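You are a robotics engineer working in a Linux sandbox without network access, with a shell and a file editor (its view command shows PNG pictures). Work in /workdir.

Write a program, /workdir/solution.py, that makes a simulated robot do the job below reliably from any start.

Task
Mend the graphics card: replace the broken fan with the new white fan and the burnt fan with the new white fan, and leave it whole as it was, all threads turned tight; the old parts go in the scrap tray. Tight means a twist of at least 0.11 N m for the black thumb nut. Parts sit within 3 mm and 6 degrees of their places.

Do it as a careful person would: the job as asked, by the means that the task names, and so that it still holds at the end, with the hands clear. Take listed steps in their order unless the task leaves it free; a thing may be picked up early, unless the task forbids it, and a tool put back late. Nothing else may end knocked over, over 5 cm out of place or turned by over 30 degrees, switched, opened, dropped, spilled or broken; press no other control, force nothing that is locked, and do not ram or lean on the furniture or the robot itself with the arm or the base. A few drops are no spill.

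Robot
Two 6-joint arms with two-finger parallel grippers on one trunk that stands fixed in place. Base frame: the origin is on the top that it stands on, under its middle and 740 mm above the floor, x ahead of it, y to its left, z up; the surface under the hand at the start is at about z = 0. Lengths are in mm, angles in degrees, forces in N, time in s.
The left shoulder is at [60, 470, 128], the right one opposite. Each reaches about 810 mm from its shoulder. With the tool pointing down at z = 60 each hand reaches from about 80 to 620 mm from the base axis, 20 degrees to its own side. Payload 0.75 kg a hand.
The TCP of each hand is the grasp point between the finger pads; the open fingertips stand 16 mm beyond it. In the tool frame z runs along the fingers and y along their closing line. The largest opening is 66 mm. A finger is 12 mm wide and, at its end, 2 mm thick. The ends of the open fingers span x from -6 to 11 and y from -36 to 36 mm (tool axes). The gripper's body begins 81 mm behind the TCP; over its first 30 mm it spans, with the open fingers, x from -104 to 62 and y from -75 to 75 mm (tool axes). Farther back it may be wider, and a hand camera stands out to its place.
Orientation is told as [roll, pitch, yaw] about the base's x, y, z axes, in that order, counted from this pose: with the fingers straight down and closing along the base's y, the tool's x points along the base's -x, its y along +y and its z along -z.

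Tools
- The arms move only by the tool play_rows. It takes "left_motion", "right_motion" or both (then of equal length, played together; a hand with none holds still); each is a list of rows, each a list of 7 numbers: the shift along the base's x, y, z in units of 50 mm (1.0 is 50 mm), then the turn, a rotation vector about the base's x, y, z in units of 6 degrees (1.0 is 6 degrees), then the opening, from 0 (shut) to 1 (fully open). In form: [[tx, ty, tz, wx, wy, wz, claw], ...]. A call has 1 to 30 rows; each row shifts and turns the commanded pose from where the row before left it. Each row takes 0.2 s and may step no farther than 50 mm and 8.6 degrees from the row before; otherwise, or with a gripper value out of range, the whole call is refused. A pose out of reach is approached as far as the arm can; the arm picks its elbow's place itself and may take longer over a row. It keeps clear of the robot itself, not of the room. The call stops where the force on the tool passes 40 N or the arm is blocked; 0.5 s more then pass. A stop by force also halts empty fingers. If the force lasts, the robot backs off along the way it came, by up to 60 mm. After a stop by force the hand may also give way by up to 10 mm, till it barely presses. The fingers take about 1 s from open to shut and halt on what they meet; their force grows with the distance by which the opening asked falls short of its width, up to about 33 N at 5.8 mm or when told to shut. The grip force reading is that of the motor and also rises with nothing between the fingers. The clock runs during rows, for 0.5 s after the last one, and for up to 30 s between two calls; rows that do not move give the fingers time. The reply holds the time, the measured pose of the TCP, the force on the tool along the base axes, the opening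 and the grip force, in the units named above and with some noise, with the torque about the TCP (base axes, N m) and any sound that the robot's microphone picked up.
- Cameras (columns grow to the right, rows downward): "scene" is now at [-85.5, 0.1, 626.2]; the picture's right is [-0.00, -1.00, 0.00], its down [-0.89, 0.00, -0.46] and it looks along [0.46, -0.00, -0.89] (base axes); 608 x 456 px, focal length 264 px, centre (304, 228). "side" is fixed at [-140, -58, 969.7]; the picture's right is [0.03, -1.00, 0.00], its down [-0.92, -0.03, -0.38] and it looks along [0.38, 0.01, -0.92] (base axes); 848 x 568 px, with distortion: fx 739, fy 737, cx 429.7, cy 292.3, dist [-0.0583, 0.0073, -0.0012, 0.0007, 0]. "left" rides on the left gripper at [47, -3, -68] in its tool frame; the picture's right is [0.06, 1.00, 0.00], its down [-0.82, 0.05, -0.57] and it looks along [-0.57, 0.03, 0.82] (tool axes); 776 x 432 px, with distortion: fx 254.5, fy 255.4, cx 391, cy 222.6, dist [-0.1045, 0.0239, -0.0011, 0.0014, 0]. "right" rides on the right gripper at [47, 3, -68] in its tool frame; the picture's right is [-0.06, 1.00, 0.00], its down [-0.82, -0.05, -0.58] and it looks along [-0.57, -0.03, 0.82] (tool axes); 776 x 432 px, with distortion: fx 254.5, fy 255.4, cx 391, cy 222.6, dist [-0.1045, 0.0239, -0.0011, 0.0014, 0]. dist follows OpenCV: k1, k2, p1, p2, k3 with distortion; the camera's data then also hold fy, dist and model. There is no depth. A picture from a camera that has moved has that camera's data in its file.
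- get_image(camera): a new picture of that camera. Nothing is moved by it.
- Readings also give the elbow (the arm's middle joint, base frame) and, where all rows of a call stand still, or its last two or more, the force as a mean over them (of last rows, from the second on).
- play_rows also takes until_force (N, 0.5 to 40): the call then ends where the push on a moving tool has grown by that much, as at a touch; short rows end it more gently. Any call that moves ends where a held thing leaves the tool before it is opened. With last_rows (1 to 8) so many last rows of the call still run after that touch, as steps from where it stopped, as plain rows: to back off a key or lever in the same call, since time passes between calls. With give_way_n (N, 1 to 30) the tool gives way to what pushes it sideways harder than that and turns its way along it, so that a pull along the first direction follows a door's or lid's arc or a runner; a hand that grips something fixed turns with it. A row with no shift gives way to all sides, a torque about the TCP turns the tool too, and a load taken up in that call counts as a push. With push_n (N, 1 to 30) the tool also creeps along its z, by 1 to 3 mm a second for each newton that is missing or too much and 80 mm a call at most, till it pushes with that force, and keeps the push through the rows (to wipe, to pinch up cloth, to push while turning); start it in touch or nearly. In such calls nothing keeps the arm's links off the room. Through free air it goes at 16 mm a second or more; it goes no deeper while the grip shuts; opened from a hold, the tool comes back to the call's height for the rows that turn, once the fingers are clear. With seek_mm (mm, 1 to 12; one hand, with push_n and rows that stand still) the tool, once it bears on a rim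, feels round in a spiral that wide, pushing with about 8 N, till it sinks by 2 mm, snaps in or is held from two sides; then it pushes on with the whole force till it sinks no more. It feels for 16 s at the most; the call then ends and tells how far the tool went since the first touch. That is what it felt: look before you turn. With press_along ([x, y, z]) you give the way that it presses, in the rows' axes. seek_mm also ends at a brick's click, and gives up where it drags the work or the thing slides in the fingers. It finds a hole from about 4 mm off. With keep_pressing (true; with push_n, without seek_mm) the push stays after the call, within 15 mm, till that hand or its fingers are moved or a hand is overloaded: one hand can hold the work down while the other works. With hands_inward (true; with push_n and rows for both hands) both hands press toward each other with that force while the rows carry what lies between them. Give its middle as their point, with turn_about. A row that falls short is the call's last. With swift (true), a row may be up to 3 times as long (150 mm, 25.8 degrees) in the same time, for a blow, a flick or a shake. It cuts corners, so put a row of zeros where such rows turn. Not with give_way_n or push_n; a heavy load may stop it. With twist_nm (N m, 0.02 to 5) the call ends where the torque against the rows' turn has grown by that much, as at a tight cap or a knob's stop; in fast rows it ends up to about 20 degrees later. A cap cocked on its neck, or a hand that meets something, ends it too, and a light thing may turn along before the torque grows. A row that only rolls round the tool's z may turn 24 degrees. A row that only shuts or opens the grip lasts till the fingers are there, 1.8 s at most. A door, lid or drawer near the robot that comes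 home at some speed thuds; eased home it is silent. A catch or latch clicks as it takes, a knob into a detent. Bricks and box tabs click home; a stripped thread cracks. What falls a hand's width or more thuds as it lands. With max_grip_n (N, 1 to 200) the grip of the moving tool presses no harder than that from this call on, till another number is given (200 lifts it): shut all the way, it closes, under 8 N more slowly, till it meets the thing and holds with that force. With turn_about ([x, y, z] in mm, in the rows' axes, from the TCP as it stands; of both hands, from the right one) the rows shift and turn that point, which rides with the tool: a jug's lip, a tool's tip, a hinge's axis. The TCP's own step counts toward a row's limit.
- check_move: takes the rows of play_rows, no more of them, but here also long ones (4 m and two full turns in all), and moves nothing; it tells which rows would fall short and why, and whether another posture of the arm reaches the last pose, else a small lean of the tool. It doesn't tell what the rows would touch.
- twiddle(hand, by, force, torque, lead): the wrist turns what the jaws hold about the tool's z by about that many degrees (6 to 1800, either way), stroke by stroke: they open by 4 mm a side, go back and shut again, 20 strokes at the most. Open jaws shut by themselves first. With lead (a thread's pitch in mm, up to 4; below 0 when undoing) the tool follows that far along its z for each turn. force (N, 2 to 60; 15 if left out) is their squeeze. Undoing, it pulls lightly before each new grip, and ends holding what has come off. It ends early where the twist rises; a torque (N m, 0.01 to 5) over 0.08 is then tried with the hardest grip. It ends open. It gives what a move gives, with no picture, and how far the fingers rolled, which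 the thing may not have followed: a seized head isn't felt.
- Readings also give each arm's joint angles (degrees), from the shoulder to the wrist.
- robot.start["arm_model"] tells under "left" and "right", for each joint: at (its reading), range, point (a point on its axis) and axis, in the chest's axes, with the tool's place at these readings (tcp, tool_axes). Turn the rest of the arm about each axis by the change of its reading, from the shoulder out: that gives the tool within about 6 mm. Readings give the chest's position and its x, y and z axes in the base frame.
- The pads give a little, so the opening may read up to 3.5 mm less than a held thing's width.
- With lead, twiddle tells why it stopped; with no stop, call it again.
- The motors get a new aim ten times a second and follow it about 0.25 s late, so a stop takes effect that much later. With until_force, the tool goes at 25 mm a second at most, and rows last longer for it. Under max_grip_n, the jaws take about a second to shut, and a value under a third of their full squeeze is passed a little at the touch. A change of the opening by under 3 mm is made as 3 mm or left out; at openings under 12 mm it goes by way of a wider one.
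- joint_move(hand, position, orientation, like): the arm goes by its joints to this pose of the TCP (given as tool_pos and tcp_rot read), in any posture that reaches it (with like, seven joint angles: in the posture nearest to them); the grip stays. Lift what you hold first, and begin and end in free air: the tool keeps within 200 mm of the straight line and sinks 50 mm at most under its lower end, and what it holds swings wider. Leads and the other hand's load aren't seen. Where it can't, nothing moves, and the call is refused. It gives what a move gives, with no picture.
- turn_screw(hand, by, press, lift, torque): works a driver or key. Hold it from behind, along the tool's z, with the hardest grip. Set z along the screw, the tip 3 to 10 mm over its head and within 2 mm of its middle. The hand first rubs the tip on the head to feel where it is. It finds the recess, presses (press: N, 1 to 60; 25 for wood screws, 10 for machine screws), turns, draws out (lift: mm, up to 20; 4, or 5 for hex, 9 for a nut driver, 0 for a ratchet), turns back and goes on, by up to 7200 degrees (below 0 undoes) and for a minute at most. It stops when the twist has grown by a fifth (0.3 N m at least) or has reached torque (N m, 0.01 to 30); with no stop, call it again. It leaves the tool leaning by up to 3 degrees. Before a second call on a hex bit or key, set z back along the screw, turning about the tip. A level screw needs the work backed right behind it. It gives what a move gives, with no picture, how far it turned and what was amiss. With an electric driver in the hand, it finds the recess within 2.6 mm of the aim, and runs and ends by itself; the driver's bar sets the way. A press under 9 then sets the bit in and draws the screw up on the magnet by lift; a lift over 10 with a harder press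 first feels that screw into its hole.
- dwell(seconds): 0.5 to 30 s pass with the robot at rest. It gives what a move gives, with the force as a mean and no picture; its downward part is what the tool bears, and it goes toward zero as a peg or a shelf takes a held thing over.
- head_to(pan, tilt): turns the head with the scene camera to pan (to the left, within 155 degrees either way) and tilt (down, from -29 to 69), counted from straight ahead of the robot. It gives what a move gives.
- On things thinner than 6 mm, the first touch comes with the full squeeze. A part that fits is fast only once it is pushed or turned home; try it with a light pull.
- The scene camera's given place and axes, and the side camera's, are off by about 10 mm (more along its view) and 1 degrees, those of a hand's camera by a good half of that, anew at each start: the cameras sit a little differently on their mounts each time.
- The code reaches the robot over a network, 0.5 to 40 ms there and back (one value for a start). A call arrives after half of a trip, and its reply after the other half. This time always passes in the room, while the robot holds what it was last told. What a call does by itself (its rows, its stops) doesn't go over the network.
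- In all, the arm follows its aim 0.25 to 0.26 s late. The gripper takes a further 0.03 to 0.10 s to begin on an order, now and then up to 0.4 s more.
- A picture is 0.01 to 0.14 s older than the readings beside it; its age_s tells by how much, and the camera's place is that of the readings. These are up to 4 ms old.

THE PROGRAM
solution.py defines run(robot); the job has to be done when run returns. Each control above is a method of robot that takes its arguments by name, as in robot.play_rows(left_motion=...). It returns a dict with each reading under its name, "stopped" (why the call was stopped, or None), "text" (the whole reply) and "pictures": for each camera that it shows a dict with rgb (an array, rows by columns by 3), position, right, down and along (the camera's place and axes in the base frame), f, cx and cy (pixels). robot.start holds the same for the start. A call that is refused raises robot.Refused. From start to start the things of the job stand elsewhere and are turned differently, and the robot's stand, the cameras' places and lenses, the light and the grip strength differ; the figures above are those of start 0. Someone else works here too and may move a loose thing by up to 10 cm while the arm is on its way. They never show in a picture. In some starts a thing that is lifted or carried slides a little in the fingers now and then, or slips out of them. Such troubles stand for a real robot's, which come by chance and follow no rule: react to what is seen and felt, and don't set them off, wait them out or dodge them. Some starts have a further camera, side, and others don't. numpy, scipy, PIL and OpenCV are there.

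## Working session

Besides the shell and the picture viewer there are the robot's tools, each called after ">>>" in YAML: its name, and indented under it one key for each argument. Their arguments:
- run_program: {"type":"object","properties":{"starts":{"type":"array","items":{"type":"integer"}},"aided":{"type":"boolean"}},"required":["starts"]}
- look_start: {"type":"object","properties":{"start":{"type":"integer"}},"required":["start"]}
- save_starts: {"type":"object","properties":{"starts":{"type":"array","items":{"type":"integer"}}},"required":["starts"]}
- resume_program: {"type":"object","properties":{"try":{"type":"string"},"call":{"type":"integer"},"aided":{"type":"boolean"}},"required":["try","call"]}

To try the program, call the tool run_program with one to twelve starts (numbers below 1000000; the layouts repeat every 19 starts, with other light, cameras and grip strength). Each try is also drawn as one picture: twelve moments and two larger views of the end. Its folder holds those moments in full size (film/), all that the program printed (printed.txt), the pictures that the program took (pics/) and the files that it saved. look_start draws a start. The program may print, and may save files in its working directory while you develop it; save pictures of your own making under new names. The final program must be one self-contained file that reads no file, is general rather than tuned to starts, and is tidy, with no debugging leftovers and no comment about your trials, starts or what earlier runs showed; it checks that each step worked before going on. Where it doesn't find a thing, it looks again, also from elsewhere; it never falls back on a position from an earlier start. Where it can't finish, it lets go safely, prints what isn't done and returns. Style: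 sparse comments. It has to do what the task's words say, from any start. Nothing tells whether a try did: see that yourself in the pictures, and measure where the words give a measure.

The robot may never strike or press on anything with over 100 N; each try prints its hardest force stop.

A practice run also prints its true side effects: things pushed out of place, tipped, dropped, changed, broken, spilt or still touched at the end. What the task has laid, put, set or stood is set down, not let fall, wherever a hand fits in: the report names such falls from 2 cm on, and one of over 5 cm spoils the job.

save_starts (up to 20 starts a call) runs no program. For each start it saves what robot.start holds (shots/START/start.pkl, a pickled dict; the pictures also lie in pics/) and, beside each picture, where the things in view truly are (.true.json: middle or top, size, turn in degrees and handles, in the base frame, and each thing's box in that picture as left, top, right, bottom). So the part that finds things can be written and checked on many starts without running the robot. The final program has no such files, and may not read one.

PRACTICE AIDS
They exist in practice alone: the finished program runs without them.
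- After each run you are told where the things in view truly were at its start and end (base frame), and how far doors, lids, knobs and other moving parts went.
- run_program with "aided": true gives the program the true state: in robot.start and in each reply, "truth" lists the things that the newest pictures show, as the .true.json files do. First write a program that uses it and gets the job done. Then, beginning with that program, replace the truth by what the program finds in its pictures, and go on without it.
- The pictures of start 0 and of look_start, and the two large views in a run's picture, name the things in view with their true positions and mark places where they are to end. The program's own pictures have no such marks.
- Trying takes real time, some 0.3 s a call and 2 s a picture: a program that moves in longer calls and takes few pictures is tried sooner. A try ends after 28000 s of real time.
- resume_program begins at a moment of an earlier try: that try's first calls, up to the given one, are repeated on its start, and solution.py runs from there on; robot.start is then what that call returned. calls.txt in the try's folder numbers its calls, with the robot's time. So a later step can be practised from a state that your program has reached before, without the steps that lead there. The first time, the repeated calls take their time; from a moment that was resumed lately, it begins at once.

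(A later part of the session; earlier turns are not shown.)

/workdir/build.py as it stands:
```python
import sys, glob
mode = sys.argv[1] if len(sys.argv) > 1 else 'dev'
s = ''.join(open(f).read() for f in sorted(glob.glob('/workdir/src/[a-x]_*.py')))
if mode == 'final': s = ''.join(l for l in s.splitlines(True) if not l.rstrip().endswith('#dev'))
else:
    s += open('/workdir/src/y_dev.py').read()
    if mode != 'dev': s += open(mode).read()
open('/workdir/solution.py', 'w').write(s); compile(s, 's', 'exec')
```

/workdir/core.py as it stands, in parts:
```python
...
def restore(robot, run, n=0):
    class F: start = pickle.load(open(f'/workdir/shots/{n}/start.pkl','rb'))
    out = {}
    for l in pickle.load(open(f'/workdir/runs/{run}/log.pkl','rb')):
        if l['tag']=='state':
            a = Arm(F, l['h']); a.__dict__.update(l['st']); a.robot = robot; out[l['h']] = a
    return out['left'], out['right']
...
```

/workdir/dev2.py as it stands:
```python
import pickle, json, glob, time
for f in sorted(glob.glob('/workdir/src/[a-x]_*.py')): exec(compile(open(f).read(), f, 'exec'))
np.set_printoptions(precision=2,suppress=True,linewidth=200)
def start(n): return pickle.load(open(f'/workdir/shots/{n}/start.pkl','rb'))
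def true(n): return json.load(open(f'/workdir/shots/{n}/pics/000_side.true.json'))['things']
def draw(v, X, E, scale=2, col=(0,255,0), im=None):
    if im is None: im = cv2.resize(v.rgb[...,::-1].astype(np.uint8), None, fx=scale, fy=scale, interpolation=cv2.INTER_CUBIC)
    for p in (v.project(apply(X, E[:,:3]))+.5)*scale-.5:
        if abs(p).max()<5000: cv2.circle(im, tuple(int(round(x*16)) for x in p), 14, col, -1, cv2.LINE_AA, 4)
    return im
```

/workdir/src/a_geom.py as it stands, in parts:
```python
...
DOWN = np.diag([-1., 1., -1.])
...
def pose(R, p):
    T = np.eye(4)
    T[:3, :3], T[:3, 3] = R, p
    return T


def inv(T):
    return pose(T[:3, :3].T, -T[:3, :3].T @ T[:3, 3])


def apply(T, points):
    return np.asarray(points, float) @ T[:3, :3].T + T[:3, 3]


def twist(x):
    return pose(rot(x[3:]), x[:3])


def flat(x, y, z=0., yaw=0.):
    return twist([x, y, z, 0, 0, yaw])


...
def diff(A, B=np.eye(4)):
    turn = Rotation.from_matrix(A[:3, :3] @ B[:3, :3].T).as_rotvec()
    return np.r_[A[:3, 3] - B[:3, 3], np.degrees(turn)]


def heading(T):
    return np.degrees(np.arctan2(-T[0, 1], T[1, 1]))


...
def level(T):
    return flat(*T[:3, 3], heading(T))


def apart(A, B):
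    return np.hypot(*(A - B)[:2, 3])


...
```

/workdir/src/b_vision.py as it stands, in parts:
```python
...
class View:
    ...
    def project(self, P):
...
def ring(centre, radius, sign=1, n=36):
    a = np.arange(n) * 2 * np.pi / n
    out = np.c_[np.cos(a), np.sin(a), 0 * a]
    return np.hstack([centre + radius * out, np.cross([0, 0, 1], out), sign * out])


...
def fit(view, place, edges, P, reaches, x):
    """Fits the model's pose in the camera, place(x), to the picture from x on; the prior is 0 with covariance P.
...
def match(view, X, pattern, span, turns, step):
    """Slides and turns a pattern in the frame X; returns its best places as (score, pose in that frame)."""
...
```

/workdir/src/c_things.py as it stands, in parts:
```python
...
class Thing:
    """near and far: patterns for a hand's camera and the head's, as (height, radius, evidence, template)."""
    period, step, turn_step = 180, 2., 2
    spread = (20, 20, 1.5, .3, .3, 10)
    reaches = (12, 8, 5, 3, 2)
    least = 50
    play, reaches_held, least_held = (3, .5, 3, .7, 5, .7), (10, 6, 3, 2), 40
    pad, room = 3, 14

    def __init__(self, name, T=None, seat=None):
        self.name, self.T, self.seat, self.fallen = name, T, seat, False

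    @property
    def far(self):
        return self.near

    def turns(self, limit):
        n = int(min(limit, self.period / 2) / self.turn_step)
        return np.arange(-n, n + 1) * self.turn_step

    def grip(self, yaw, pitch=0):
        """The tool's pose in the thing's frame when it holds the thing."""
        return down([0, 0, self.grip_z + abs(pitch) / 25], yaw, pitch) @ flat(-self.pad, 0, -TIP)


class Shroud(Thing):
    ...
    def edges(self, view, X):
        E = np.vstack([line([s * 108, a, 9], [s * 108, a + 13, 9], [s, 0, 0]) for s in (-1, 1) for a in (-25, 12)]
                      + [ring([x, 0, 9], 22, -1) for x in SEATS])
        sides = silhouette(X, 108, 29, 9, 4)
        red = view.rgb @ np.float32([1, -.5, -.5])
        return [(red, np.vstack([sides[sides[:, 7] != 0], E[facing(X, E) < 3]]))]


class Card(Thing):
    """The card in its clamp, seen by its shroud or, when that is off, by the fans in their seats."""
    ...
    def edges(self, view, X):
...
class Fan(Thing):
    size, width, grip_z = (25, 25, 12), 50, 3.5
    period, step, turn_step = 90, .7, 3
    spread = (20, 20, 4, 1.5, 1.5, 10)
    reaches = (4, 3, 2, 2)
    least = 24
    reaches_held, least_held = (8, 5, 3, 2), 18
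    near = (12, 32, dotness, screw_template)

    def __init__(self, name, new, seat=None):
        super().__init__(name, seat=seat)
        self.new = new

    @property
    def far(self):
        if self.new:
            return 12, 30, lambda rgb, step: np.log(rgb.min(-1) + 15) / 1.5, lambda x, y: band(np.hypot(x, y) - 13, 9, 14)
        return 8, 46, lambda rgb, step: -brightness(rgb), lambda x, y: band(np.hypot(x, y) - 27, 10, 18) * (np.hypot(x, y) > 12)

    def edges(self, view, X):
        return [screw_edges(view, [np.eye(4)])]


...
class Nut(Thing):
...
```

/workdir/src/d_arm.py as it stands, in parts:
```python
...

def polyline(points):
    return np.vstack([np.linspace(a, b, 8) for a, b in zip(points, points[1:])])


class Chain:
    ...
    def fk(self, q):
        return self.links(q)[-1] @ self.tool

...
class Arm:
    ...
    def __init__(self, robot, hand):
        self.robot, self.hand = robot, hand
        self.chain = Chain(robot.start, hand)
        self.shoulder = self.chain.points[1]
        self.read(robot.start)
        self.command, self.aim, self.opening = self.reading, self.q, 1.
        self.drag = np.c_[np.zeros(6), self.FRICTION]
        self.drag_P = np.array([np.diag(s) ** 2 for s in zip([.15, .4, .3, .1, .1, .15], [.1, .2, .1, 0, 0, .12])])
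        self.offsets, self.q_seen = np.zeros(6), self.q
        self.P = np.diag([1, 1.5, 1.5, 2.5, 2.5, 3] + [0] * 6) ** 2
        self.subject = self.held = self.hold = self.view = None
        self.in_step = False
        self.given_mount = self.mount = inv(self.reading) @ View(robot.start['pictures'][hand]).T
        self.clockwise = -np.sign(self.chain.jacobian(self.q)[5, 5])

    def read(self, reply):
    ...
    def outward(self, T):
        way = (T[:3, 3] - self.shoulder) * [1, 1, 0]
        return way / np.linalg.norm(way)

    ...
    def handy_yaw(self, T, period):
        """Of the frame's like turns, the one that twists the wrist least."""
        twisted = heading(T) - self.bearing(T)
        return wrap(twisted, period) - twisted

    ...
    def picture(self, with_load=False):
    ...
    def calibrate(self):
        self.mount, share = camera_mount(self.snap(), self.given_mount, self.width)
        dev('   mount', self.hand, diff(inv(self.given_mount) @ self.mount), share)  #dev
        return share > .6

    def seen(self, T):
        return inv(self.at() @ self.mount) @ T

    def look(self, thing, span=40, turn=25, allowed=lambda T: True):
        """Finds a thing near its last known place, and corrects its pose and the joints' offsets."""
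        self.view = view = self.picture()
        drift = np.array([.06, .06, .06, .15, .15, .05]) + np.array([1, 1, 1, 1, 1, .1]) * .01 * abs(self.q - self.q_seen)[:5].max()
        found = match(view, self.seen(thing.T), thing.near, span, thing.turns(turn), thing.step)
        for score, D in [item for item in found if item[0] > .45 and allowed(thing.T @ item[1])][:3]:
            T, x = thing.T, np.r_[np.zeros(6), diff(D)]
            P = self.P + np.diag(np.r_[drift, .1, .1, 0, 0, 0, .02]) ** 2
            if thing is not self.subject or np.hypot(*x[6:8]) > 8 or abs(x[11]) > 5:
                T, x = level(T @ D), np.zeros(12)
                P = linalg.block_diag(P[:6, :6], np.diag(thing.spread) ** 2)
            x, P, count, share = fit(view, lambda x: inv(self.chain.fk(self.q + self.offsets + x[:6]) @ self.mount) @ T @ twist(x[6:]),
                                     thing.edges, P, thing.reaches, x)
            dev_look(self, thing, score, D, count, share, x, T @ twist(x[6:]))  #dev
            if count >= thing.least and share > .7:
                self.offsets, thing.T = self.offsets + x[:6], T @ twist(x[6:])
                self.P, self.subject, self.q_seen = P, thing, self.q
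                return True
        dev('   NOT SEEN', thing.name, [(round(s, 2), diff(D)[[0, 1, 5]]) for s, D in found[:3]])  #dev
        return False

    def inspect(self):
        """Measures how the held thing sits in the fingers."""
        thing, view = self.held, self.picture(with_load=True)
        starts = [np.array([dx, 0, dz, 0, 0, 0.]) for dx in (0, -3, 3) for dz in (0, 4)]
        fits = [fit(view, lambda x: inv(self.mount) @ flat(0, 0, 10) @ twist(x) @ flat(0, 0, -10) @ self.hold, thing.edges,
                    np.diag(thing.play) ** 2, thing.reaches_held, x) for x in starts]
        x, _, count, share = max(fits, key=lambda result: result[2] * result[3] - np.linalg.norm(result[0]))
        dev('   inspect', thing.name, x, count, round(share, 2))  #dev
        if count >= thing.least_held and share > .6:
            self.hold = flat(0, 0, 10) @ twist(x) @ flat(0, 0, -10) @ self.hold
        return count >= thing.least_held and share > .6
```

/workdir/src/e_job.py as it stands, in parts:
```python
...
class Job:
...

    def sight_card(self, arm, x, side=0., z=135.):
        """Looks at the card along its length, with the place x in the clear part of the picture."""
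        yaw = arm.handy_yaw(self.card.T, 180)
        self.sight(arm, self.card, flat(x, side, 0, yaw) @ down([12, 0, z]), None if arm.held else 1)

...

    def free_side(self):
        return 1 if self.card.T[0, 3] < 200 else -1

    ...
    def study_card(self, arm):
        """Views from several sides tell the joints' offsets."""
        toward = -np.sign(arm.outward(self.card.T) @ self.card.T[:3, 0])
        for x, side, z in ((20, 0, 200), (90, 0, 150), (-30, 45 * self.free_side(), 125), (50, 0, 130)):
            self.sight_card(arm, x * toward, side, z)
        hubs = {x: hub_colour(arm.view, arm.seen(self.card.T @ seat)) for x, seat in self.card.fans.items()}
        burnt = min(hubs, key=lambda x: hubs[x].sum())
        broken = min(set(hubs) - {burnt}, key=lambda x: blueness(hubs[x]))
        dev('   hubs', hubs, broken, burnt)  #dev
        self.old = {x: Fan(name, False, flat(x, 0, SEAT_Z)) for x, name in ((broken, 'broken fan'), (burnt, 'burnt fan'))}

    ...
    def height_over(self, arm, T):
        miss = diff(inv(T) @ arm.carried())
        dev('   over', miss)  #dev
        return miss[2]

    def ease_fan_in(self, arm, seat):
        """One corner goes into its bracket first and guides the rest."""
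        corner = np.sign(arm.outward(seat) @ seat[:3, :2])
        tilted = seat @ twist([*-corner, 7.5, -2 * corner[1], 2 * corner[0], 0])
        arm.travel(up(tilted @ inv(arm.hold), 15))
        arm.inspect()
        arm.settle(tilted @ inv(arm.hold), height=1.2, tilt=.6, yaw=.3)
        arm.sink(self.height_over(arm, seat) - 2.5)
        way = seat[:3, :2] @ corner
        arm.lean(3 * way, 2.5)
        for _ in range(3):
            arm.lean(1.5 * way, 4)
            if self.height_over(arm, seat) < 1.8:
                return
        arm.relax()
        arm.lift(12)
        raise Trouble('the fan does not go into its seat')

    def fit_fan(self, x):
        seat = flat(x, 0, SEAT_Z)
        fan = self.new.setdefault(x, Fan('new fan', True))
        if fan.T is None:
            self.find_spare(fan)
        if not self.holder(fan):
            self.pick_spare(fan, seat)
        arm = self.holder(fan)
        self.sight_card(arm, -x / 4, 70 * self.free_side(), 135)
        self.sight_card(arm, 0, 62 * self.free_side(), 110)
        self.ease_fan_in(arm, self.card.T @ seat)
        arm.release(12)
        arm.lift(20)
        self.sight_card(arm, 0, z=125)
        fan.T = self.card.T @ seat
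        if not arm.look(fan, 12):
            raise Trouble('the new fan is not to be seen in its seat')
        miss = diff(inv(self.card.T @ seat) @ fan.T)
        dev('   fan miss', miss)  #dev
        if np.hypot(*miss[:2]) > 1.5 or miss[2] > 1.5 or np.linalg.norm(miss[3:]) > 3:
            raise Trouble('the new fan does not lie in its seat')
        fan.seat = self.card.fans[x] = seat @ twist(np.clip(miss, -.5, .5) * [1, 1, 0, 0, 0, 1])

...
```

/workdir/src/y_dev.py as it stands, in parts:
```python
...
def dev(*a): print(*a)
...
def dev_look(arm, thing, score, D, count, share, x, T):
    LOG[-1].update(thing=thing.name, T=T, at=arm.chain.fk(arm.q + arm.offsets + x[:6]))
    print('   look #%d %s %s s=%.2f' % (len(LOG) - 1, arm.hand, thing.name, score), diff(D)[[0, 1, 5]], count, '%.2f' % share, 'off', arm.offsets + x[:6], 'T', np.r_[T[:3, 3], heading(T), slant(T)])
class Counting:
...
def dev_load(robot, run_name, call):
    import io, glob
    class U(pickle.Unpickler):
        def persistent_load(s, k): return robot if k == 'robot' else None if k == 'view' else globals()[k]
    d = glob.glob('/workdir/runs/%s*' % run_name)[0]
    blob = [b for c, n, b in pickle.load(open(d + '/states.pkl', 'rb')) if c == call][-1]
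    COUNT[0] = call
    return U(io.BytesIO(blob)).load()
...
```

>>> run_program:
  starts: [0]
  aided: true

```text
start 0: the program ran to its end; ended at 511 s after 404 calls; force stops 0; side effects: none; picture: runs/017_start0/film.png
truly, at the start (base frame, mm): clamped graphics card middle [241.0, -37.0, 36.0], turned -85.0 degrees; white fan middle [219.0, 310.0, 10.0], turned -85.0 degrees; white fan middle [241.0, -37.0, 54.0], turned -85.0 degrees; white fan middle [239.0, 243.0, 10.0], turned -173.0 degrees; red shroud middle [241.0, -37.0, 59.0], turned -85.0 degrees; black thumb nut middle [232.0, 62.0, 72.0], turned -85.0 degrees; black thumb nut middle [250.0, -135.0, 72.0], turned -85.0 degrees; broken fan middle [236.0, 21.0, 54.0], turned -85.0 degrees; burnt fan middle [246.0, -95.0, 54.0], turned -85.0 degrees; vga scrap top [248.0, -337.0, 4.0], turned -79.0 degrees; graphics card leaflet middle [475.0, -76.0, 133.0], turned -89.0 degrees; scrap tray middle [248.0, -337.0, 14.0], turned -79.0 degrees; spares tray middle [223.0, 268.0, 6.0], turned -85.0 degrees
truly, at the end (base frame, mm): clamped graphics card middle [241.0, -37.0, 36.0], turned -85.0 degrees; white fan middle [219.0, 310.0, 10.0], turned -85.0 degrees; white fan middle [241.0, -37.0, 54.0], turned -85.0 degrees; white fan middle [236.0, 21.0, 54.0], turned -85.0 degrees; red shroud middle [117.0, -163.0, 5.0], turned -90.0 degrees; black thumb nut middle [113.0, 94.0, 9.0], turned -15.0 degrees; black thumb nut middle [34.0, -142.0, 9.0], turned 27.0 degrees; broken fan middle [243.0, -288.0, 10.0], turned -80.0 degrees; burnt fan middle [246.0, -95.0, 54.0], turned -85.0 degrees; vga scrap top [248.0, -337.0, 4.0], turned -79.0 degrees; graphics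 card leaflet middle [475.0, -76.0, 133.0], turned -89.0 degrees; scrap tray middle [248.0, -337.0, 14.0], turned -79.0 degrees; yellow cloth middle [293.0, -687.0, 18.0], its own corners [[178.0, -702.0, 2.0], [280.0, -682.0, 1.0], [345.0, -609.0, 6.0], [255.0, -739.0, 2.0]], 22% lying open; spares tray middle [223.0, 268.0, 6.0], turned -85.0 degrees
 off [ 0.22  0.31 -0.53  0.27 -0.95 -0.41] T [238.15  19.85  48.19 -84.92   0.15]
   settle 1 [-0.62 -0.08  0.96  0.5   0.19 -0.03]
   settle 5 [-0.23 -0.3  -0.17  0.49  0.17  0.08]
   look #50 left graphics card s=0.89 [-0.8  0.   0. ] 50 1.00 off [ 0.21  0.3  -0.52  0.27 -0.93 -0.41] T [242.73 -37.24  -0.   -85.04   0.  ]
   look #51 left graphics card s=0.92 [0. 0. 0.] 39 0.97 off [ 0.21  0.29 -0.52  0.31 -0.96 -0.41] T [242.68 -37.38  -0.   -85.03   0.  ]
   inspect new fan [ 0.26 -0.07 -0.19 -0.07 -0.07 -0.  ] 38 0.95
   settle 1 [-0.23  0.5   0.06  0.14  0.1  -0.13]
   over [-1.53 -1.18  7.57 -2.09  2.15 -0.13]
   over [ 0.53  0.16  1.95 -1.69  2.05 -0.14]
   over [ 0.53  0.16  1.95 -1.69  2.05 -0.14]
   over [ 0.54  0.26  1.95 -1.69  2.05 -0.04]
fit_fan: the fan does not go into its seat
STEP fit_fan -58 t 493.9 344.9
   call 387
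   look #53 left graphics card s=0.92 [0. 0. 0.] 41 1.00 off [ 0.21  0.29 -0.55  0.3  -0.92 -0.41] T [242.72 -37.46  -0.   -85.04   0.  ]
   look #54 left graphics card s=0.90 [0. 0. 0.] 36 0.97 off [ 0.21  0.33 -0.59  0.32 -0.89 -0.41] T [242.63 -37.34  -0.   -85.04   0.  ]
   inspect new fan [ 0.07  0.01 -0.09 -0.02  0.01 -0.02] 38 0.95
   settle 1 [-0.07  0.31 -0.48  0.1  -0.2  -0.1 ]
   over [-1.32 -1.02  7.03 -1.79  2.08 -0.1 ]
   over [ 0.56  0.65  1.61 -1.39  1.99 -0.21]
   look #56 left graphics card s=0.95 [0. 0. 0.] 96 1.00 off [ 0.2   0.32 -0.6   0.37 -0.88 -0.41] T [242.88 -37.6   -0.   -85.04   0.  ]
   look #57 left new fan s=0.93 [0. 0. 0.] 20 1.00 off [ 0.2   0.32 -0.6   0.37 -0.88 -0.41] T [238.1   20.3   47.89 -85.1    0.02]
   NOT SEEN new fan [(np.float32(0.92), array([0., 0., 0.]))]
fit_fan: the new fan is not to be seen in its seat
Traceback (most recent call last):
  File "solution.py", line 829, in attempt
    return step(*args)
  File "solution.py", line 1167, in fit_fan
    raise Trouble('the new fan is not to be seen in its seat')
<run_path>.Trouble: the new fan is not to be seen in its seat

During handling of the above exception, another exception occurred:

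Traceback (most recent call last):
  File "solution.py", line 1323, in run
    else: _run(robot)
          ~~~~^^^^^^^
  File "solution.py", line 1271, in run
    Job(robot).mend()
    ~~~~~~~~~~~~~~~^^
  File "solution.py", line 1263, in mend
    self.attempt(self.fit_fan, x)
    ~~~~~~~~~~~~^^^^^^^^^^^^^^^^^
  File "solution.py", line 836, in attempt
    raise Trouble(trouble)
<run_path>.Trouble: the new fan is not to be seen in its seat
```

```bash
cd /workdir && cut -c1-175 runs/017_start0/printed.txt | grep -v '^   settle' | head -150
```

```text
STEP wake t 0.0 0.0
   call 0
   mount left [-0.24 -3.26 -4.6   0.05 -0.42 -0.63] 0.9921875
STEP wake t 4.9 0.0
   call 4
   mount right [ 0.32  2.15  3.15 -0.28 -0.06  0.02] 0.9921875
STEP survey t 4.9 8.9
   call 8
STEP study_card t 4.9 8.9
   call 10
   look #3 right graphics card s=0.91 [-14.   8.  -2.] 167 1.00 off [ 0.08  0.33  0.19 -0.68  1.47 -0.01] T [237.53 -38.07  -0.   -87.85   0.  ]
   look #4 right graphics card s=0.91 [2. 2. 0.] 193 1.00 off [ 0.09  0.19  0.31 -0.58  1.49 -1.73] T [237.37 -38.24  -0.   -86.15   0.  ]
   look #5 right graphics card s=0.83 [ 2. -4.  0.] 96 0.91 off [ 0.1  -0.12  0.55 -0.47  1.67 -2.74] T [234.4  -39.66   0.   -85.18   0.  ]
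   look #6 right graphics card s=0.91 [0. 0. 0.] 184 1.00 off [ 0.11 -0.11  0.68 -0.48  1.64 -2.68] T [234.27 -40.     0.   -85.17   0.  ]
   hubs {-58: array([250.72, 234.54, 190.77], dtype=float32), 0: array([255.  , 254.83, 249.14], dtype=float32), 58: array([130.4 ,  85.06,  59.34], dtype=float32)} -58 58
STEP study_card t 4.9 19.3
   call 18
   look #7 left graphics card s=0.88 [-12.  10.   0.] 153 1.00 off [-0.05  0.26 -0.02  0.42 -1.69  0.02] T [244.85 -38.26   0.   -84.45   0.  ]
   look #8 left graphics card s=0.89 [0. 0. 0.] 164 1.00 off [-0.06  0.24 -0.02  0.51 -1.57 -0.19] T [244.45 -37.84   0.   -84.7    0.  ]
   look #9 left graphics card s=0.89 [-2.  0.  0.] 195 1.00 off [ 0.12  0.48 -0.51  0.4  -1.17  0.32] T [244.57 -38.01   0.   -84.19   0.  ]
   look #10 left graphics card s=0.81 [-2. -2.  0.] 109 0.99 off [ 0.12  0.17 -0.31  0.37 -1.08 -0.43] T [243.37 -36.99   0.   -84.87   0.  ]
   look #11 left graphics card s=0.89 [0. 0. 0.] 196 1.00 off [ 0.07  0.25 -0.29  0.43 -1.11 -0.44] T [243.41 -36.93   0.   -84.9    0.  ]
   hubs {-58: array([228.05, 197.67, 152.64], dtype=float32), 0: array([241.63, 226.34, 212.7 ], dtype=float32), 58: array([119.48,  78.46,  57.51], dtype=float32)} -58 58
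STEP choose_spots t 32.9 23.0
   call 29
   spot shroud right 45.18062652299113 [ 112. -168.] -89.99999999999999
   spot thumb nut left 47.0 [116.  96.] -89.99999999999999
   spot thumb nut right 47.0 [  28. -148.] -89.99999999999999
STEP take_off_nut -99 t 32.9 23.0
   call 29
   look #12 left graphics card s=0.91 [-2.  0.  0.] 193 1.00 off [ 0.08  0.23 -0.22  0.39 -1.18 -0.39] T [243.36 -36.83   0.   -84.84   0.  ]
   look #13 left graphics card s=0.84 [-2.  0.  0.] 191 0.99 off [ 0.1   0.36 -0.45  0.47 -1.04 -0.39] T [243.27 -37.05   0.   -84.82   0.  ]
   inspect thumb nut [ 1.88 -0.11 -1.11  0.    0.11 -0.  ] 17 0.89
   put thumb nut [ 0.34  0.4   1.27 -0.33  0.04 -0.01]
STEP take_off_nut 99 t 147.0 23.0
   call 105
   look #15 right graphics card s=0.93 [  4. -10.   0.] 200 1.00 off [ 0.1  -0.15  0.74 -0.56  1.51 -2.67] T [234.69 -39.71   0.   -85.1    0.  ]
   look #16 right graphics card s=0.91 [2. 0. 0.] 200 1.00 off [ 0.12  0.07  0.39 -0.66  1.68 -2.81] T [235.04 -39.33   0.   -85.     0.  ]
   inspect thumb nut [ 1.26  0.02 -0.76 -0.    0.01 -0.  ] 18 0.9
   put thumb nut [ 0.47  1.99  1.45  0.86  0.26 -0.11]
STEP take_off_shroud t 150.8 280.0
   call 199
   look #18 right graphics card s=0.90 [0. 0. 0.] 140 0.96 off [ 0.13  0.04  0.44 -0.67  1.8  -2.8 ] T [234.96 -39.95   0.   -84.96   0.  ]
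   look #19 right graphics card s=0.90 [2. 0. 0.] 141 1.00 off [ 0.13  0.03  0.46 -0.67  1.74 -2.79] T [234.88 -39.83   0.   -84.99   0.  ]
   inspect shroud [ 0.13 -0.01  0.15 -0.12  0.03 -0.15] 126 1.0
   put shroud [-0.88  0.97  0.37  0.31  0.1   0.03]
STEP scrap_fan -58 t 150.8 306.8
   call 221
   plan right 0 -38
   look #21 right graphics card s=0.97 [0. 0. 0.] 114 0.98 off [ 0.13 -0.01  0.42 -0.67  1.81 -2.79] T [234.95 -39.41  -0.   -84.93   0.  ]
   look #22 right graphics card s=0.90 [0. 0. 0.] 60 0.79 off [ 0.1   0.03  0.41 -0.71  1.87 -2.84] T [234.92 -39.44  -0.   -84.89   0.  ]
   look #23 right scrap tray s=0.83 [0. 0. 0.] 65 1.00 off [ 0.08  0.    0.06 -0.82  1.89 -2.88] T [ 241.56 -328.44   -0.12  -79.63    0.01]
   inspect broken fan [-0.31 -0.04  0.24  0.01 -0.51  0.05] 32 0.8
   put broken fan [ 2.5   1.05  1.57  0.51 -0.3  -0.51]
STEP fit_fan -58 t 150.8 340.8
   call 249
   NOT SEEN new fan [(np.float32(0.42), array([ 0.7, -0.7,  6. ])), (np.float32(0.42), array([-3.5, 39.9,  6. ])), (np.float32(0.26), array([-33.6, -18.2,  -6. ]))]
   look #28 left new fan s=0.84 [0. 0. 6.] 40 1.00 off [ 0.12  0.36 -0.44  0.45 -1.05 -0.4 ] T [ 242.48  241.5     4.1  -172.94    0.13]
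   phases [ 1.  13.9 24.7 11.8]
   plan left 0 -172.93868329686424
   look #29 left new fan s=1.00 [ 0.  -0.7  0. ] 40 1.00 off [ 0.12  0.38 -0.43  0.4  -1.03 -0.4 ] T [ 242.44  242.4     4.2  -172.86    0.32]
   look #30 left graphics card s=0.82 [-2.4  7.2  0. ] 54 1.00 off [ 0.13  0.22 -0.47  0.46 -1.01 -0.39] T [242.59 -37.55  -0.   -84.92   0.  ]
   look #31 left graphics card s=0.87 [0. 0. 0.] 41 1.00 off [ 0.19  0.29 -0.55  0.32 -0.87 -0.39] T [242.82 -36.92  -0.   -84.94   0.  ]
   inspect new fan [-0.16 -0.07  0.24 -0.01 -0.14 -0.17] 38 0.95
   over [-1.29 -1.35  7.63 -1.97  1.97 -0.01]
   over [ 0.83  0.39  1.81 -1.57  1.77 -0.03]
   over [ 0.83  0.39  1.81 -1.57  1.77 -0.03]
   over [ 0.83  0.39  1.81 -1.57  1.77 -0.03]
fit_fan: the fan does not go into its seat
STEP fit_fan -58 t 382.7 344.9
   call 280
   look #33 left graphics card s=0.94 [0. 0. 0.] 47 1.00 off [ 0.18  0.32 -0.6   0.3  -0.88 -0.4 ] T [242.9  -37.2   -0.   -84.92   0.  ]
   look #34 left graphics card s=0.90 [0. 0. 0.] 34 0.97 off [ 0.2   0.3  -0.57  0.34 -0.87 -0.41] T [242.87 -37.18  -0.   -84.94   0.  ]
   inspect new fan [ 0.02  0.01 -0.02  0.01 -0.16 -0.04] 38 0.95
   over [-1.1  -1.26  7.37 -2.    1.69  0.11]
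   over [ 0.48  0.41  1.65 -1.69  1.6  -0.  ]
   look #36 left graphics card s=0.97 [0. 0. 0.] 96 1.00 off [ 0.19  0.32 -0.58  0.32 -0.91 -0.41] T [242.81 -37.45  -0.   -85.03   0.  ]
   look #37 left new fan s=0.93 [0. 0. 0.] 20 1.00 off [ 0.2   0.32 -0.57  0.32 -0.91 -0.41] T [237.99  20.2   47.92 -84.94   0.02]
   NOT SEEN new fan [(np.float32(0.92), array([0., 0., 0.]))]
fit_fan: the new fan is not to be seen in its seat
STEP fit_fan -58 t 407.9 344.9
   call 306
   look #38 left new fan s=1.00 [0.7 0.  0. ] 40 1.00 off [ 0.2   0.32 -0.56  0.31 -0.91 -0.41] T [237.94  19.9   48.14 -85.05   0.16]
   phases [ 1.2 14.  24.5 11.7]
   plan left 0 -85.05416864120852
   look #39 left new fan s=0.95 [-0.7  0.7  0. ] 40 1.00 off [ 0.19  0.32 -0.57  0.31 -0.9  -0.41] T [238.35  20.27  48.01 -84.94   0.03]
   look #40 left graphics card s=0.88 [0. 0. 0.] 40 1.00 off [ 0.18  0.28 -0.59  0.37 -0.91 -0.41] T [242.67 -37.47  -0.   -85.04   0.  ]
   look #41 left graphics card s=0.87 [0.8 0.  0. ] 42 1.00 off [ 0.21  0.32 -0.58  0.24 -0.92 -0.4 ] T [242.98 -37.43  -0.   -85.01   0.  ]
   inspect new fan [ 0.17 -0.08 -0.35  0.13 -0.05 -0.06] 38 0.95
   over [-0.73 -1.45  7.67 -2.31  2.2  -0.12]
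   over [ 0.44  0.49  1.95 -1.91  2.21 -0.23]
   over [ 0.44  0.49  1.85 -1.91  2.21 -0.23]
   over [ 0.44  0.49  1.85 -1.91  2.21 -0.23]
fit_fan: the fan does not go into its seat
STEP fit_fan -58 t 440.7 344.9
   call 336
   look #43 left graphics card s=0.92 [0. 0. 0.] 44 1.00 off [ 0.21  0.33 -0.58  0.22 -1.04 -0.4 ] T [243.09 -37.69  -0.   -85.     0.  ]
   look #44 left graphics card s=0.92 [0. 0. 0.] 39 1.00 off [ 0.22  0.31 -0.54  0.26 -0.98 -0.41] T [242.99 -37.52  -0.   -85.01   0.  ]
   inspect new fan [ 0.06 -0.01 -0.03  0.04 -0.21 -0.01] 37 0.92
   over [-1.04 -1.32  6.4  -1.96  1.95 -0.02]
   over [ 0.7   0.4   1.89 -1.37  1.95 -0.04]
   over [ 0.67  0.47  1.79 -1.08  2.05  0.05]
   look #46 left graphics card s=1.00 [0. 0. 0.] 95 0.99 off [ 0.21  0.29 -0.54  0.27 -0.97 -0.41] T [242.96 -37.71  -0.   -85.08   0.  ]
   look #47 left new fan s=0.89 [0.  0.7 0. ] 20 1.00 off [ 0.21  0.29 -0.54  0.27 -0.97 -0.41] T [238.37  19.91  47.62 -85.03   0.03]
   NOT SEEN new fan [(np.float32(0.89), array([0. , 0.7, 0. ]))]
fit_fan: the new fan is not to be seen in its seat
STEP fit_fan -58 t 463.3 344.9
   call 359
   look #48 left new fan s=0.99 [0.7 0.  0. ] 40 1.00 off [ 0.22  0.3  -0.53  0.27 -0.97 -0.41] T [238.14  19.68  48.19 -84.96   0.08]
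   phases [ 1.3 14.2 24.4 11.5]
   plan left 0 -84.9609478539437
   look #49 left new fan s=1.00 [0. 0. 0.] 40 1.00 off [ 0.22  0.31 -0.53  0.27 -0.95 -0.41] T [238.15  19.85  48.19 -84.92   0.15]
   look #50 left graphics card s=0.89 [-0.8  0.   0. ] 50 1.00 off [ 0.21  0.3  -0.52  0.27 -0.93 -0.41] T [242.73 -37.24  -0.   -85.04   0.  ]
   look #51 left graphics card s=0.92 [0. 0. 0.] 39 0.97 off [ 0.21  0.29 -0.52  0.31 -0.96 -0.41] T [242.68 -37.38  -0.   -85.03   0.  ]
   inspect new fan [ 0.26 -0.07 -0.19 -0.07 -0.07 -0.  ] 38 0.95
   over [-1.53 -1.18  7.57 -2.09  2.15 -0.13]
   over [ 0.53  0.16  1.95 -1.69  2.05 -0.14]
   over [ 0.53  0.16  1.95 -1.69  2.05 -0.14]
   over [ 0.54  0.26  1.95 -1.69  2.05 -0.04]
fit_fan: the fan does not go into its seat
STEP fit_fan -58 t 493.9 344.9
   call 387
   look #53 left graphics card s=0.92 [0. 0. 0.] 41 1.00 off [ 0.21  0.29 -0.55  0.3  -0.92 -0.41] T [242.72 -37.46  -0.   -85.04   0.  ]
   look #54 left graphics card s=0.90 [0. 0. 0.] 36 0.97 off [ 0.21  0.33 -0.59  0.32 -0.89 -0.41] T [242.63 -37.34  -0.   -85.04   0.  ]
   inspect new fan [ 0.07  0.01 -0.09 -0.02  0.01 -0.02] 38 0.95
   over [-1.32 -1.02  7.03 -1.79  2.08 -0.1 ]
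   over [ 0.56  0.65  1.61 -1.39  1.99 -0.21]
   look #56 left graphics card s=0.95 [0. 0. 0.] 96 1.00 off [ 0.2   0.32 -0.6   0.37 -0.88 -0.41] T [242.88 -37.6   -0.   -85.04   0.  ]
   look #57 left new fan s=0.93 [0. 0. 0.] 20 1.00 off [ 0.2   0.32 -0.6   0.37 -0.88 -0.41] T [238.1   20.3   47.89 -85.1    0.02]
   NOT SEEN new fan [(np.float32(0.92), array([0., 0., 0.]))]
fit_fan: the new fan is not to be seen in its seat
Traceback (most recent call last):
  File "solution.py", line 829, in attempt
    return step(*args)
  File "solution.py", line 1167, in fit_fan
    raise Trouble('the new fan is not to be seen in its seat')
<run_path>.Trouble: the new fan is not to be seen in its seat

During handling of the above exception, another exception occurred:

Traceback (most recent call last):
  File "solution.py", line 1323, in run
    else: _run(robot)
          ~~~~^^^^^^^
  File "solution.py", line 1271, in run
    Job(robot).mend()
    ~~~~~~~~~~~~~~~^^
  File "solution.py", line 1263, in mend
    self.attempt(self.fit_fan, x)
    ~~~~~~~~~~~~^^^^^^^^^^^^^^^^^
```

```bash
cd /workdir && cat >> dev2.py <<'EOF'

def log(run):
    d = sorted(glob.glob('/workdir/runs/%s*' % run))[-1]
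    L = pickle.load(open(d + '/log.pkl', 'rb'))
    for e in L: e['pic']['rgb'] = cv2.imdecode(e['pic']['rgb'], 1)
    return L
def tile(ims, cols, name='a', w=None):
    w = w or 1552 // cols
    ims = [cv2.resize(i, (w, int(ims[0].shape[0] * w / ims[0].shape[1])), interpolation=cv2.INTER_AREA if i.shape[1] > w else cv2.INTER_CUBIC) for i in ims]
    while len(ims) % cols: ims.append(ims[0] * 0)
    cv2.imwrite('/workdir/v/%s.png' % name, np.vstack([np.hstack(ims[i:i + cols]) for i in range(0, len(ims), cols)]))
def gam(im, g=.5): return (255 * (im / 255.) ** g).astype(np.uint8)
def label(im, t):
    im = im.copy(); cv2.putText(im, str(t), (5, 22), 0, .7, (0, 255, 0), 2); return im
EOF
cat > show.py <<'EOF'
import sys
exec(open('/workdir/dev2.py').read())
L = log(sys.argv[1]); idx = eval(sys.argv[2]); cols = int(sys.argv[3]) if len(sys.argv) > 3 else 3
tile([label(cv2.resize(L[i]['pic']['rgb'][..., ::-1], (776, 432)), i) for i in idx], cols)
EOF
python3 - <<'EOF'
exec(open('/workdir/dev2.py').read())
L=log('017'); ims=[]
for i in (14,17):
    e=L[i]; v=View(e['pic']); X=inv(e['M'])@e['hold']; print(diff(e['hold'],pose(DOWN,[0,0,0])))
    E=Nut('n').edges(v,X)[0][1]
    base=gam(cv2.resize(v.rgb[...,::-1].astype(np.uint8),None,fx=6,fy=6,interpolation=cv2.INTER_CUBIC))
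    im=draw(v,X,E,6,im=base.copy())
    im=draw(v,X,ring([0,0,18],8.8),6,(0,0,255),im)
    c=(v.project(apply(X,[0,0,9]))*6).astype(int)
    ims+= [x[c[1]-300:c[1]+300,c[0]-300:c[0]+300] for x in (base,im)]
tile(ims,4,'b')
EOF
python3 show.py 017 '[24,25,26,27,28,30,31,32,37]'
```

```text
[ 1.07  0.   21.01  0.    0.    0.  ]
[-0.07  0.   22.89  0.    0.    0.  ]
```

View /workdir/v/b.png

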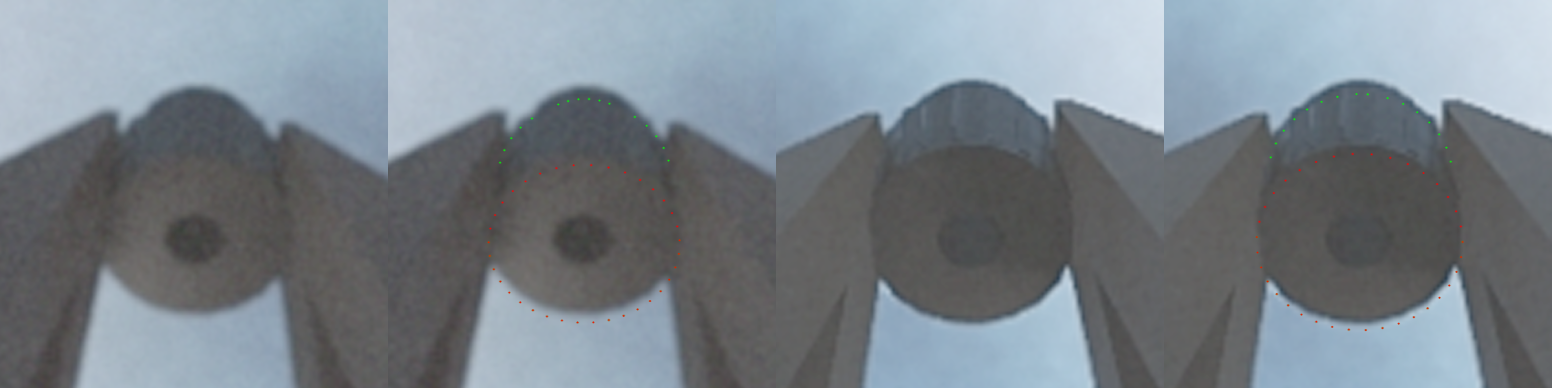

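View /workdir/v/a.png

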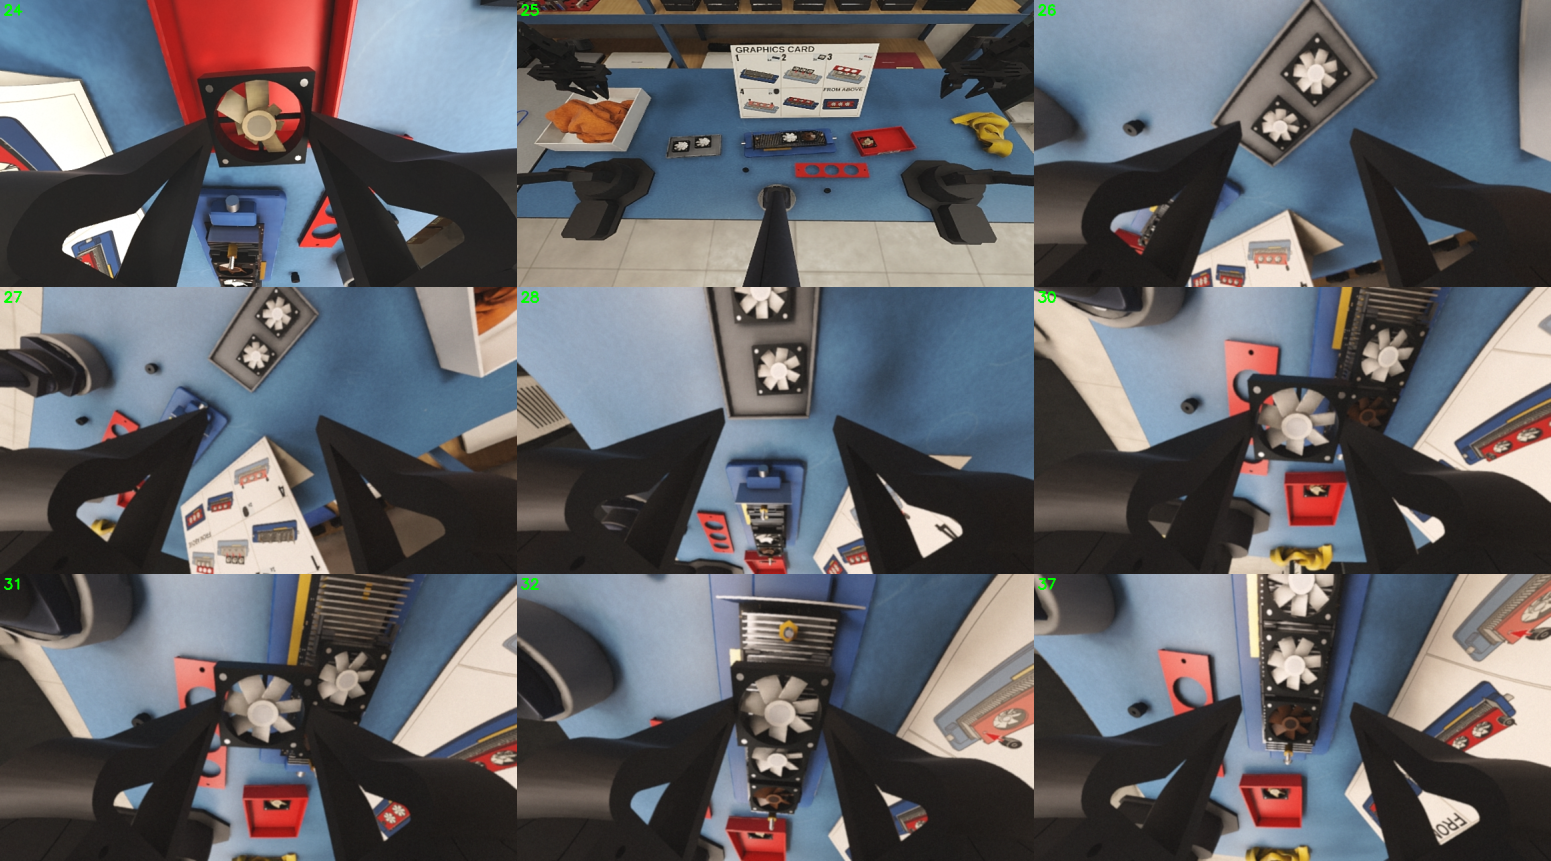

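```bash
cd /workdir && cat > t3.py <<'EOF'
exec(open('/workdir/dev2.py').read())
L=log('017'); v=View(L[25]['pic'])
f=Fan('n',True); c=flat(220,300,4,-90)
for s,D in match(v,inv(v.T)@c,f.far,400,f.turns(50),2.5)[:12]: print(round(s,2),(c@D)[:2,3])
card=Card(); card.covered=False; c=flat(200,0,0,-90)
for s,D in match(v,inv(v.T)@c,card.far,400,card.turns(50),4)[:4]: print('card',round(s,2),(c@D)[:2,3],heading(c@D))
n=Nut('n')
for s,D in match(v,inv(v.T)@c,n.far,400,n.turns(50),1.5)[:10]: print('nut',round(s,2),(c@D)[:2,3])
n=Fan('n',False)
for s,D in match(v,inv(v.T)@c,n.far,400,[0],2.5)[:10]: print('old',round(s,2),(c@D)[:2,3])
n=Shroud('n')
for s,D in match(v,inv(v.T)@c,n.far,400,n.turns(50),2.9)[:4]: print('shroud',round(s,2),(c@D)[:2,3])
EOF
python3 t3.py
```

```text
1.03 [217.5 287.5]
1.02 [235.  222.5]
1.0 [257.5 -45. ]
0.64 [465.  617.5]
0.59 [450.  642.5]
0.54 [472.5 685. ]
0.48 [530. 600.]
0.42 [265.  642.5]
0.42 [457.5 550. ]
0.39 [600.  142.5]
0.36 [215.  557.5]
0.34 [450. 115.]
card 0.98 [224. -40.] -83.99999999999999
card 0.68 [360.   8.] -87.0
card 0.66 [ 364. -168.] -87.0
card 0.62 [200. 232.] -86.0
nut 1.14 [116.   85.5]
nut 1.05 [  38. -138.]
nut 1.05 [527.  -3.]
nut 0.88 [218.  205.5]
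nut 0.88 [260.  208.5]
nut 0.87 [ 254. -297.]
nut 0.81 [234.5 307.5]
nut 0.81 [200.  268.5]
nut 0.79 [278. -66.]
nut 0.78 [252.5 244.5]
old 0.6 [ 440.  -117.5]
old 0.59 [455. -60.]
old 0.55 [ 440.  -192.5]
old 0.54 [ 447.5 -262.5]
old 0.52 [-57.5   2.5]
old 0.51 [ 237.5 -285. ]
old 0.46 [-200.    37.5]
old 0.46 [235. -85.]
old 0.45 [ 237.5 -137.5]
old 0.42 [525.  15.]
shroud 0.94 [ 115.9 -159.5]
shroud 0.26 [ 278.3 -348. ]
shroud 0.25 [ 463.9 -162.4]
shroud 0.18 [ 434.9 -292.9]
```

```bash
cd /workdir && python3 - <<'EOF'
s=open('src/d_arm.py').read()
a=s.index('    def look(self'); b=s.index('    def inspect(self')
s=s[:a]+'''    def look(self, thing, span=40, allowed=lambda T: True):
        """Finds a thing near its last known place; corrects its pose, the joints' offsets and the camera's mount."""
        self.view = view = self.picture()
        way = abs(self.q - self.q_seen)[:5].max()
        drift = np.r_[np.array([.06, .06, .06, .15, .15]) + .01 * way, .05 + .001 * way, np.zeros(6), .1, .1, 0, 0, 0, .02]
        found = match(view, self.seen(thing.T), thing.near, span, thing.turns(thing.turn_limit), thing.step)
        for score, D in [item for item in found if item[0] > .45 and allowed(thing.T @ item[1])][:3]:
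            T, x, P = thing.T, np.r_[np.zeros(12), diff(D)], self.P + np.diag(drift ** 2)
            if thing is not self.subject or apart(D, np.eye(4)) > 8 or abs(heading(D)) > 5:
                T, x, P = level(T @ D), np.zeros(18), linalg.block_diag(P[:12, :12], np.diag(thing.spread) ** 2)

            def place(x):
                return inv(self.chain.fk(self.q + self.offsets + x[:6]) @ about_pads(x[6:12]) @ self.mount) @ T @ twist(x[12:])

            x, P, count, share = fit(view, place, thing.edges, P, thing.reaches, x)
            dev_look(self, thing, score, D, count, share, x, T @ twist(x[12:]))  #dev
            if count >= thing.least and share > .7:
                self.offsets, self.mount, thing.T = self.offsets + x[:6], about_pads(x[6:12]) @ self.mount, T @ twist(x[12:])
                self.P, self.subject, self.q_seen = P, thing, self.q
                return True
        dev('   NOT SEEN', thing.name, [(round(s, 2), diff(D)[[0, 1, 5]]) for s, D in found[:3]])  #dev
        return False

'''+s[b:]
s=s.replace("flat(0, 0, 10) @ twist(x) @ flat(0, 0, -10) @ self.hold","about_pads(x) @ self.hold")
s=s.replace('''def polyline(points):''','''def about_pads(x):
    return flat(0, 0, 10) @ twist(x) @ flat(0, 0, -10)


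def polyline(points):''')
s=s.replace("np.diag([1, 1.5, 1.5, 2.5, 2.5, 3] + [0] * 6) ** 2","np.diag([1, 1.5, 1.5, 2.5, 2.5, 3, .6, .2, .3, .3, .3, .1] + [0] * 6) ** 2")
s=s.replace("        return share > .6\n\n    def seen","        self.mount1 = self.mount  #dev\n        return share > .6\n\n    def seen")
open('src/d_arm.py','w').write(s)
s=open('src/y_dev.py').read()
s=s.replace("'off', arm.offsets + x[:6], 'T'","'off', arm.offsets + x[:6], 'm', diff(flat(0,0,-10) @ about_pads(x[6:12]) @ arm.mount @ inv(arm.mount1) @ flat(0,0,10))[:5], 'T'")
open('src/y_dev.py','w').write(s)
s=open('src/c_things.py').read()
s=s.replace("period, step, turn_step = 180, 2., 2","period, step, turn_step, turn_limit = 180, 2., 2, 25")
s=s.replace("period, step, turn_step = 90, .7, 3","period, step, turn_step, turn_limit = 90, .7, 3, 45")
open('src/c_things.py','w').write(s)
s=open('src/e_job.py').read()
s=s.replace('''    def sight_card(self, arm, x, side=0., z=135.):
        """Looks at the card along its length, with the place x in the clear part of the picture."""
        yaw = arm.handy_yaw(self.card.T, 180)
''','''    def sight_card(self, arm, x, side=0., z=135., turn=0.):
        """Looks at the card along its length, with the place x in the clear part of the picture."""
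        yaw = arm.handy_yaw(self.card.T, 180) + turn
''')
s=s.replace('''        toward = -np.sign(arm.outward(self.card.T) @ self.card.T[:3, 0])
        for x, side, z in ((20, 0, 200), (90, 0, 150), (-30, 45 * self.free_side(), 125), (50, 0, 130)):
            self.sight_card(arm, x * toward, side, z)
''','''        toward, turn = self.near_end(arm), 90 * arm.clockwise
        for x, z, yaw in ((20, 200, 0), (-30, 135, 0), (90, 135, 0), (50, 130, turn), (50, 130, -turn), (50, 130, 0)):
            self.sight_card(arm, x * toward, 0, z, yaw)
''')
s=s.replace('''    def free_side(self):''','''    def near_end(self, arm):
        return -np.sign(arm.outward(self.card.T) @ self.card.T[:3, 0])

    def free_side(self):''')
s=s.replace("if self.height_over(arm, seat) < 1.8:","if self.height_over(arm, seat) < 2.4:")
s=s.replace('''        self.sight_card(arm, 0, z=125)
        fan.T''','''        self.sight_card(arm, x if x * self.near_end(arm) > 0 else x / 3, z=125)
        fan.T''')
open('src/e_job.py','w').write(s)
EOF
python3 build.py
```

```text
(no output)
```

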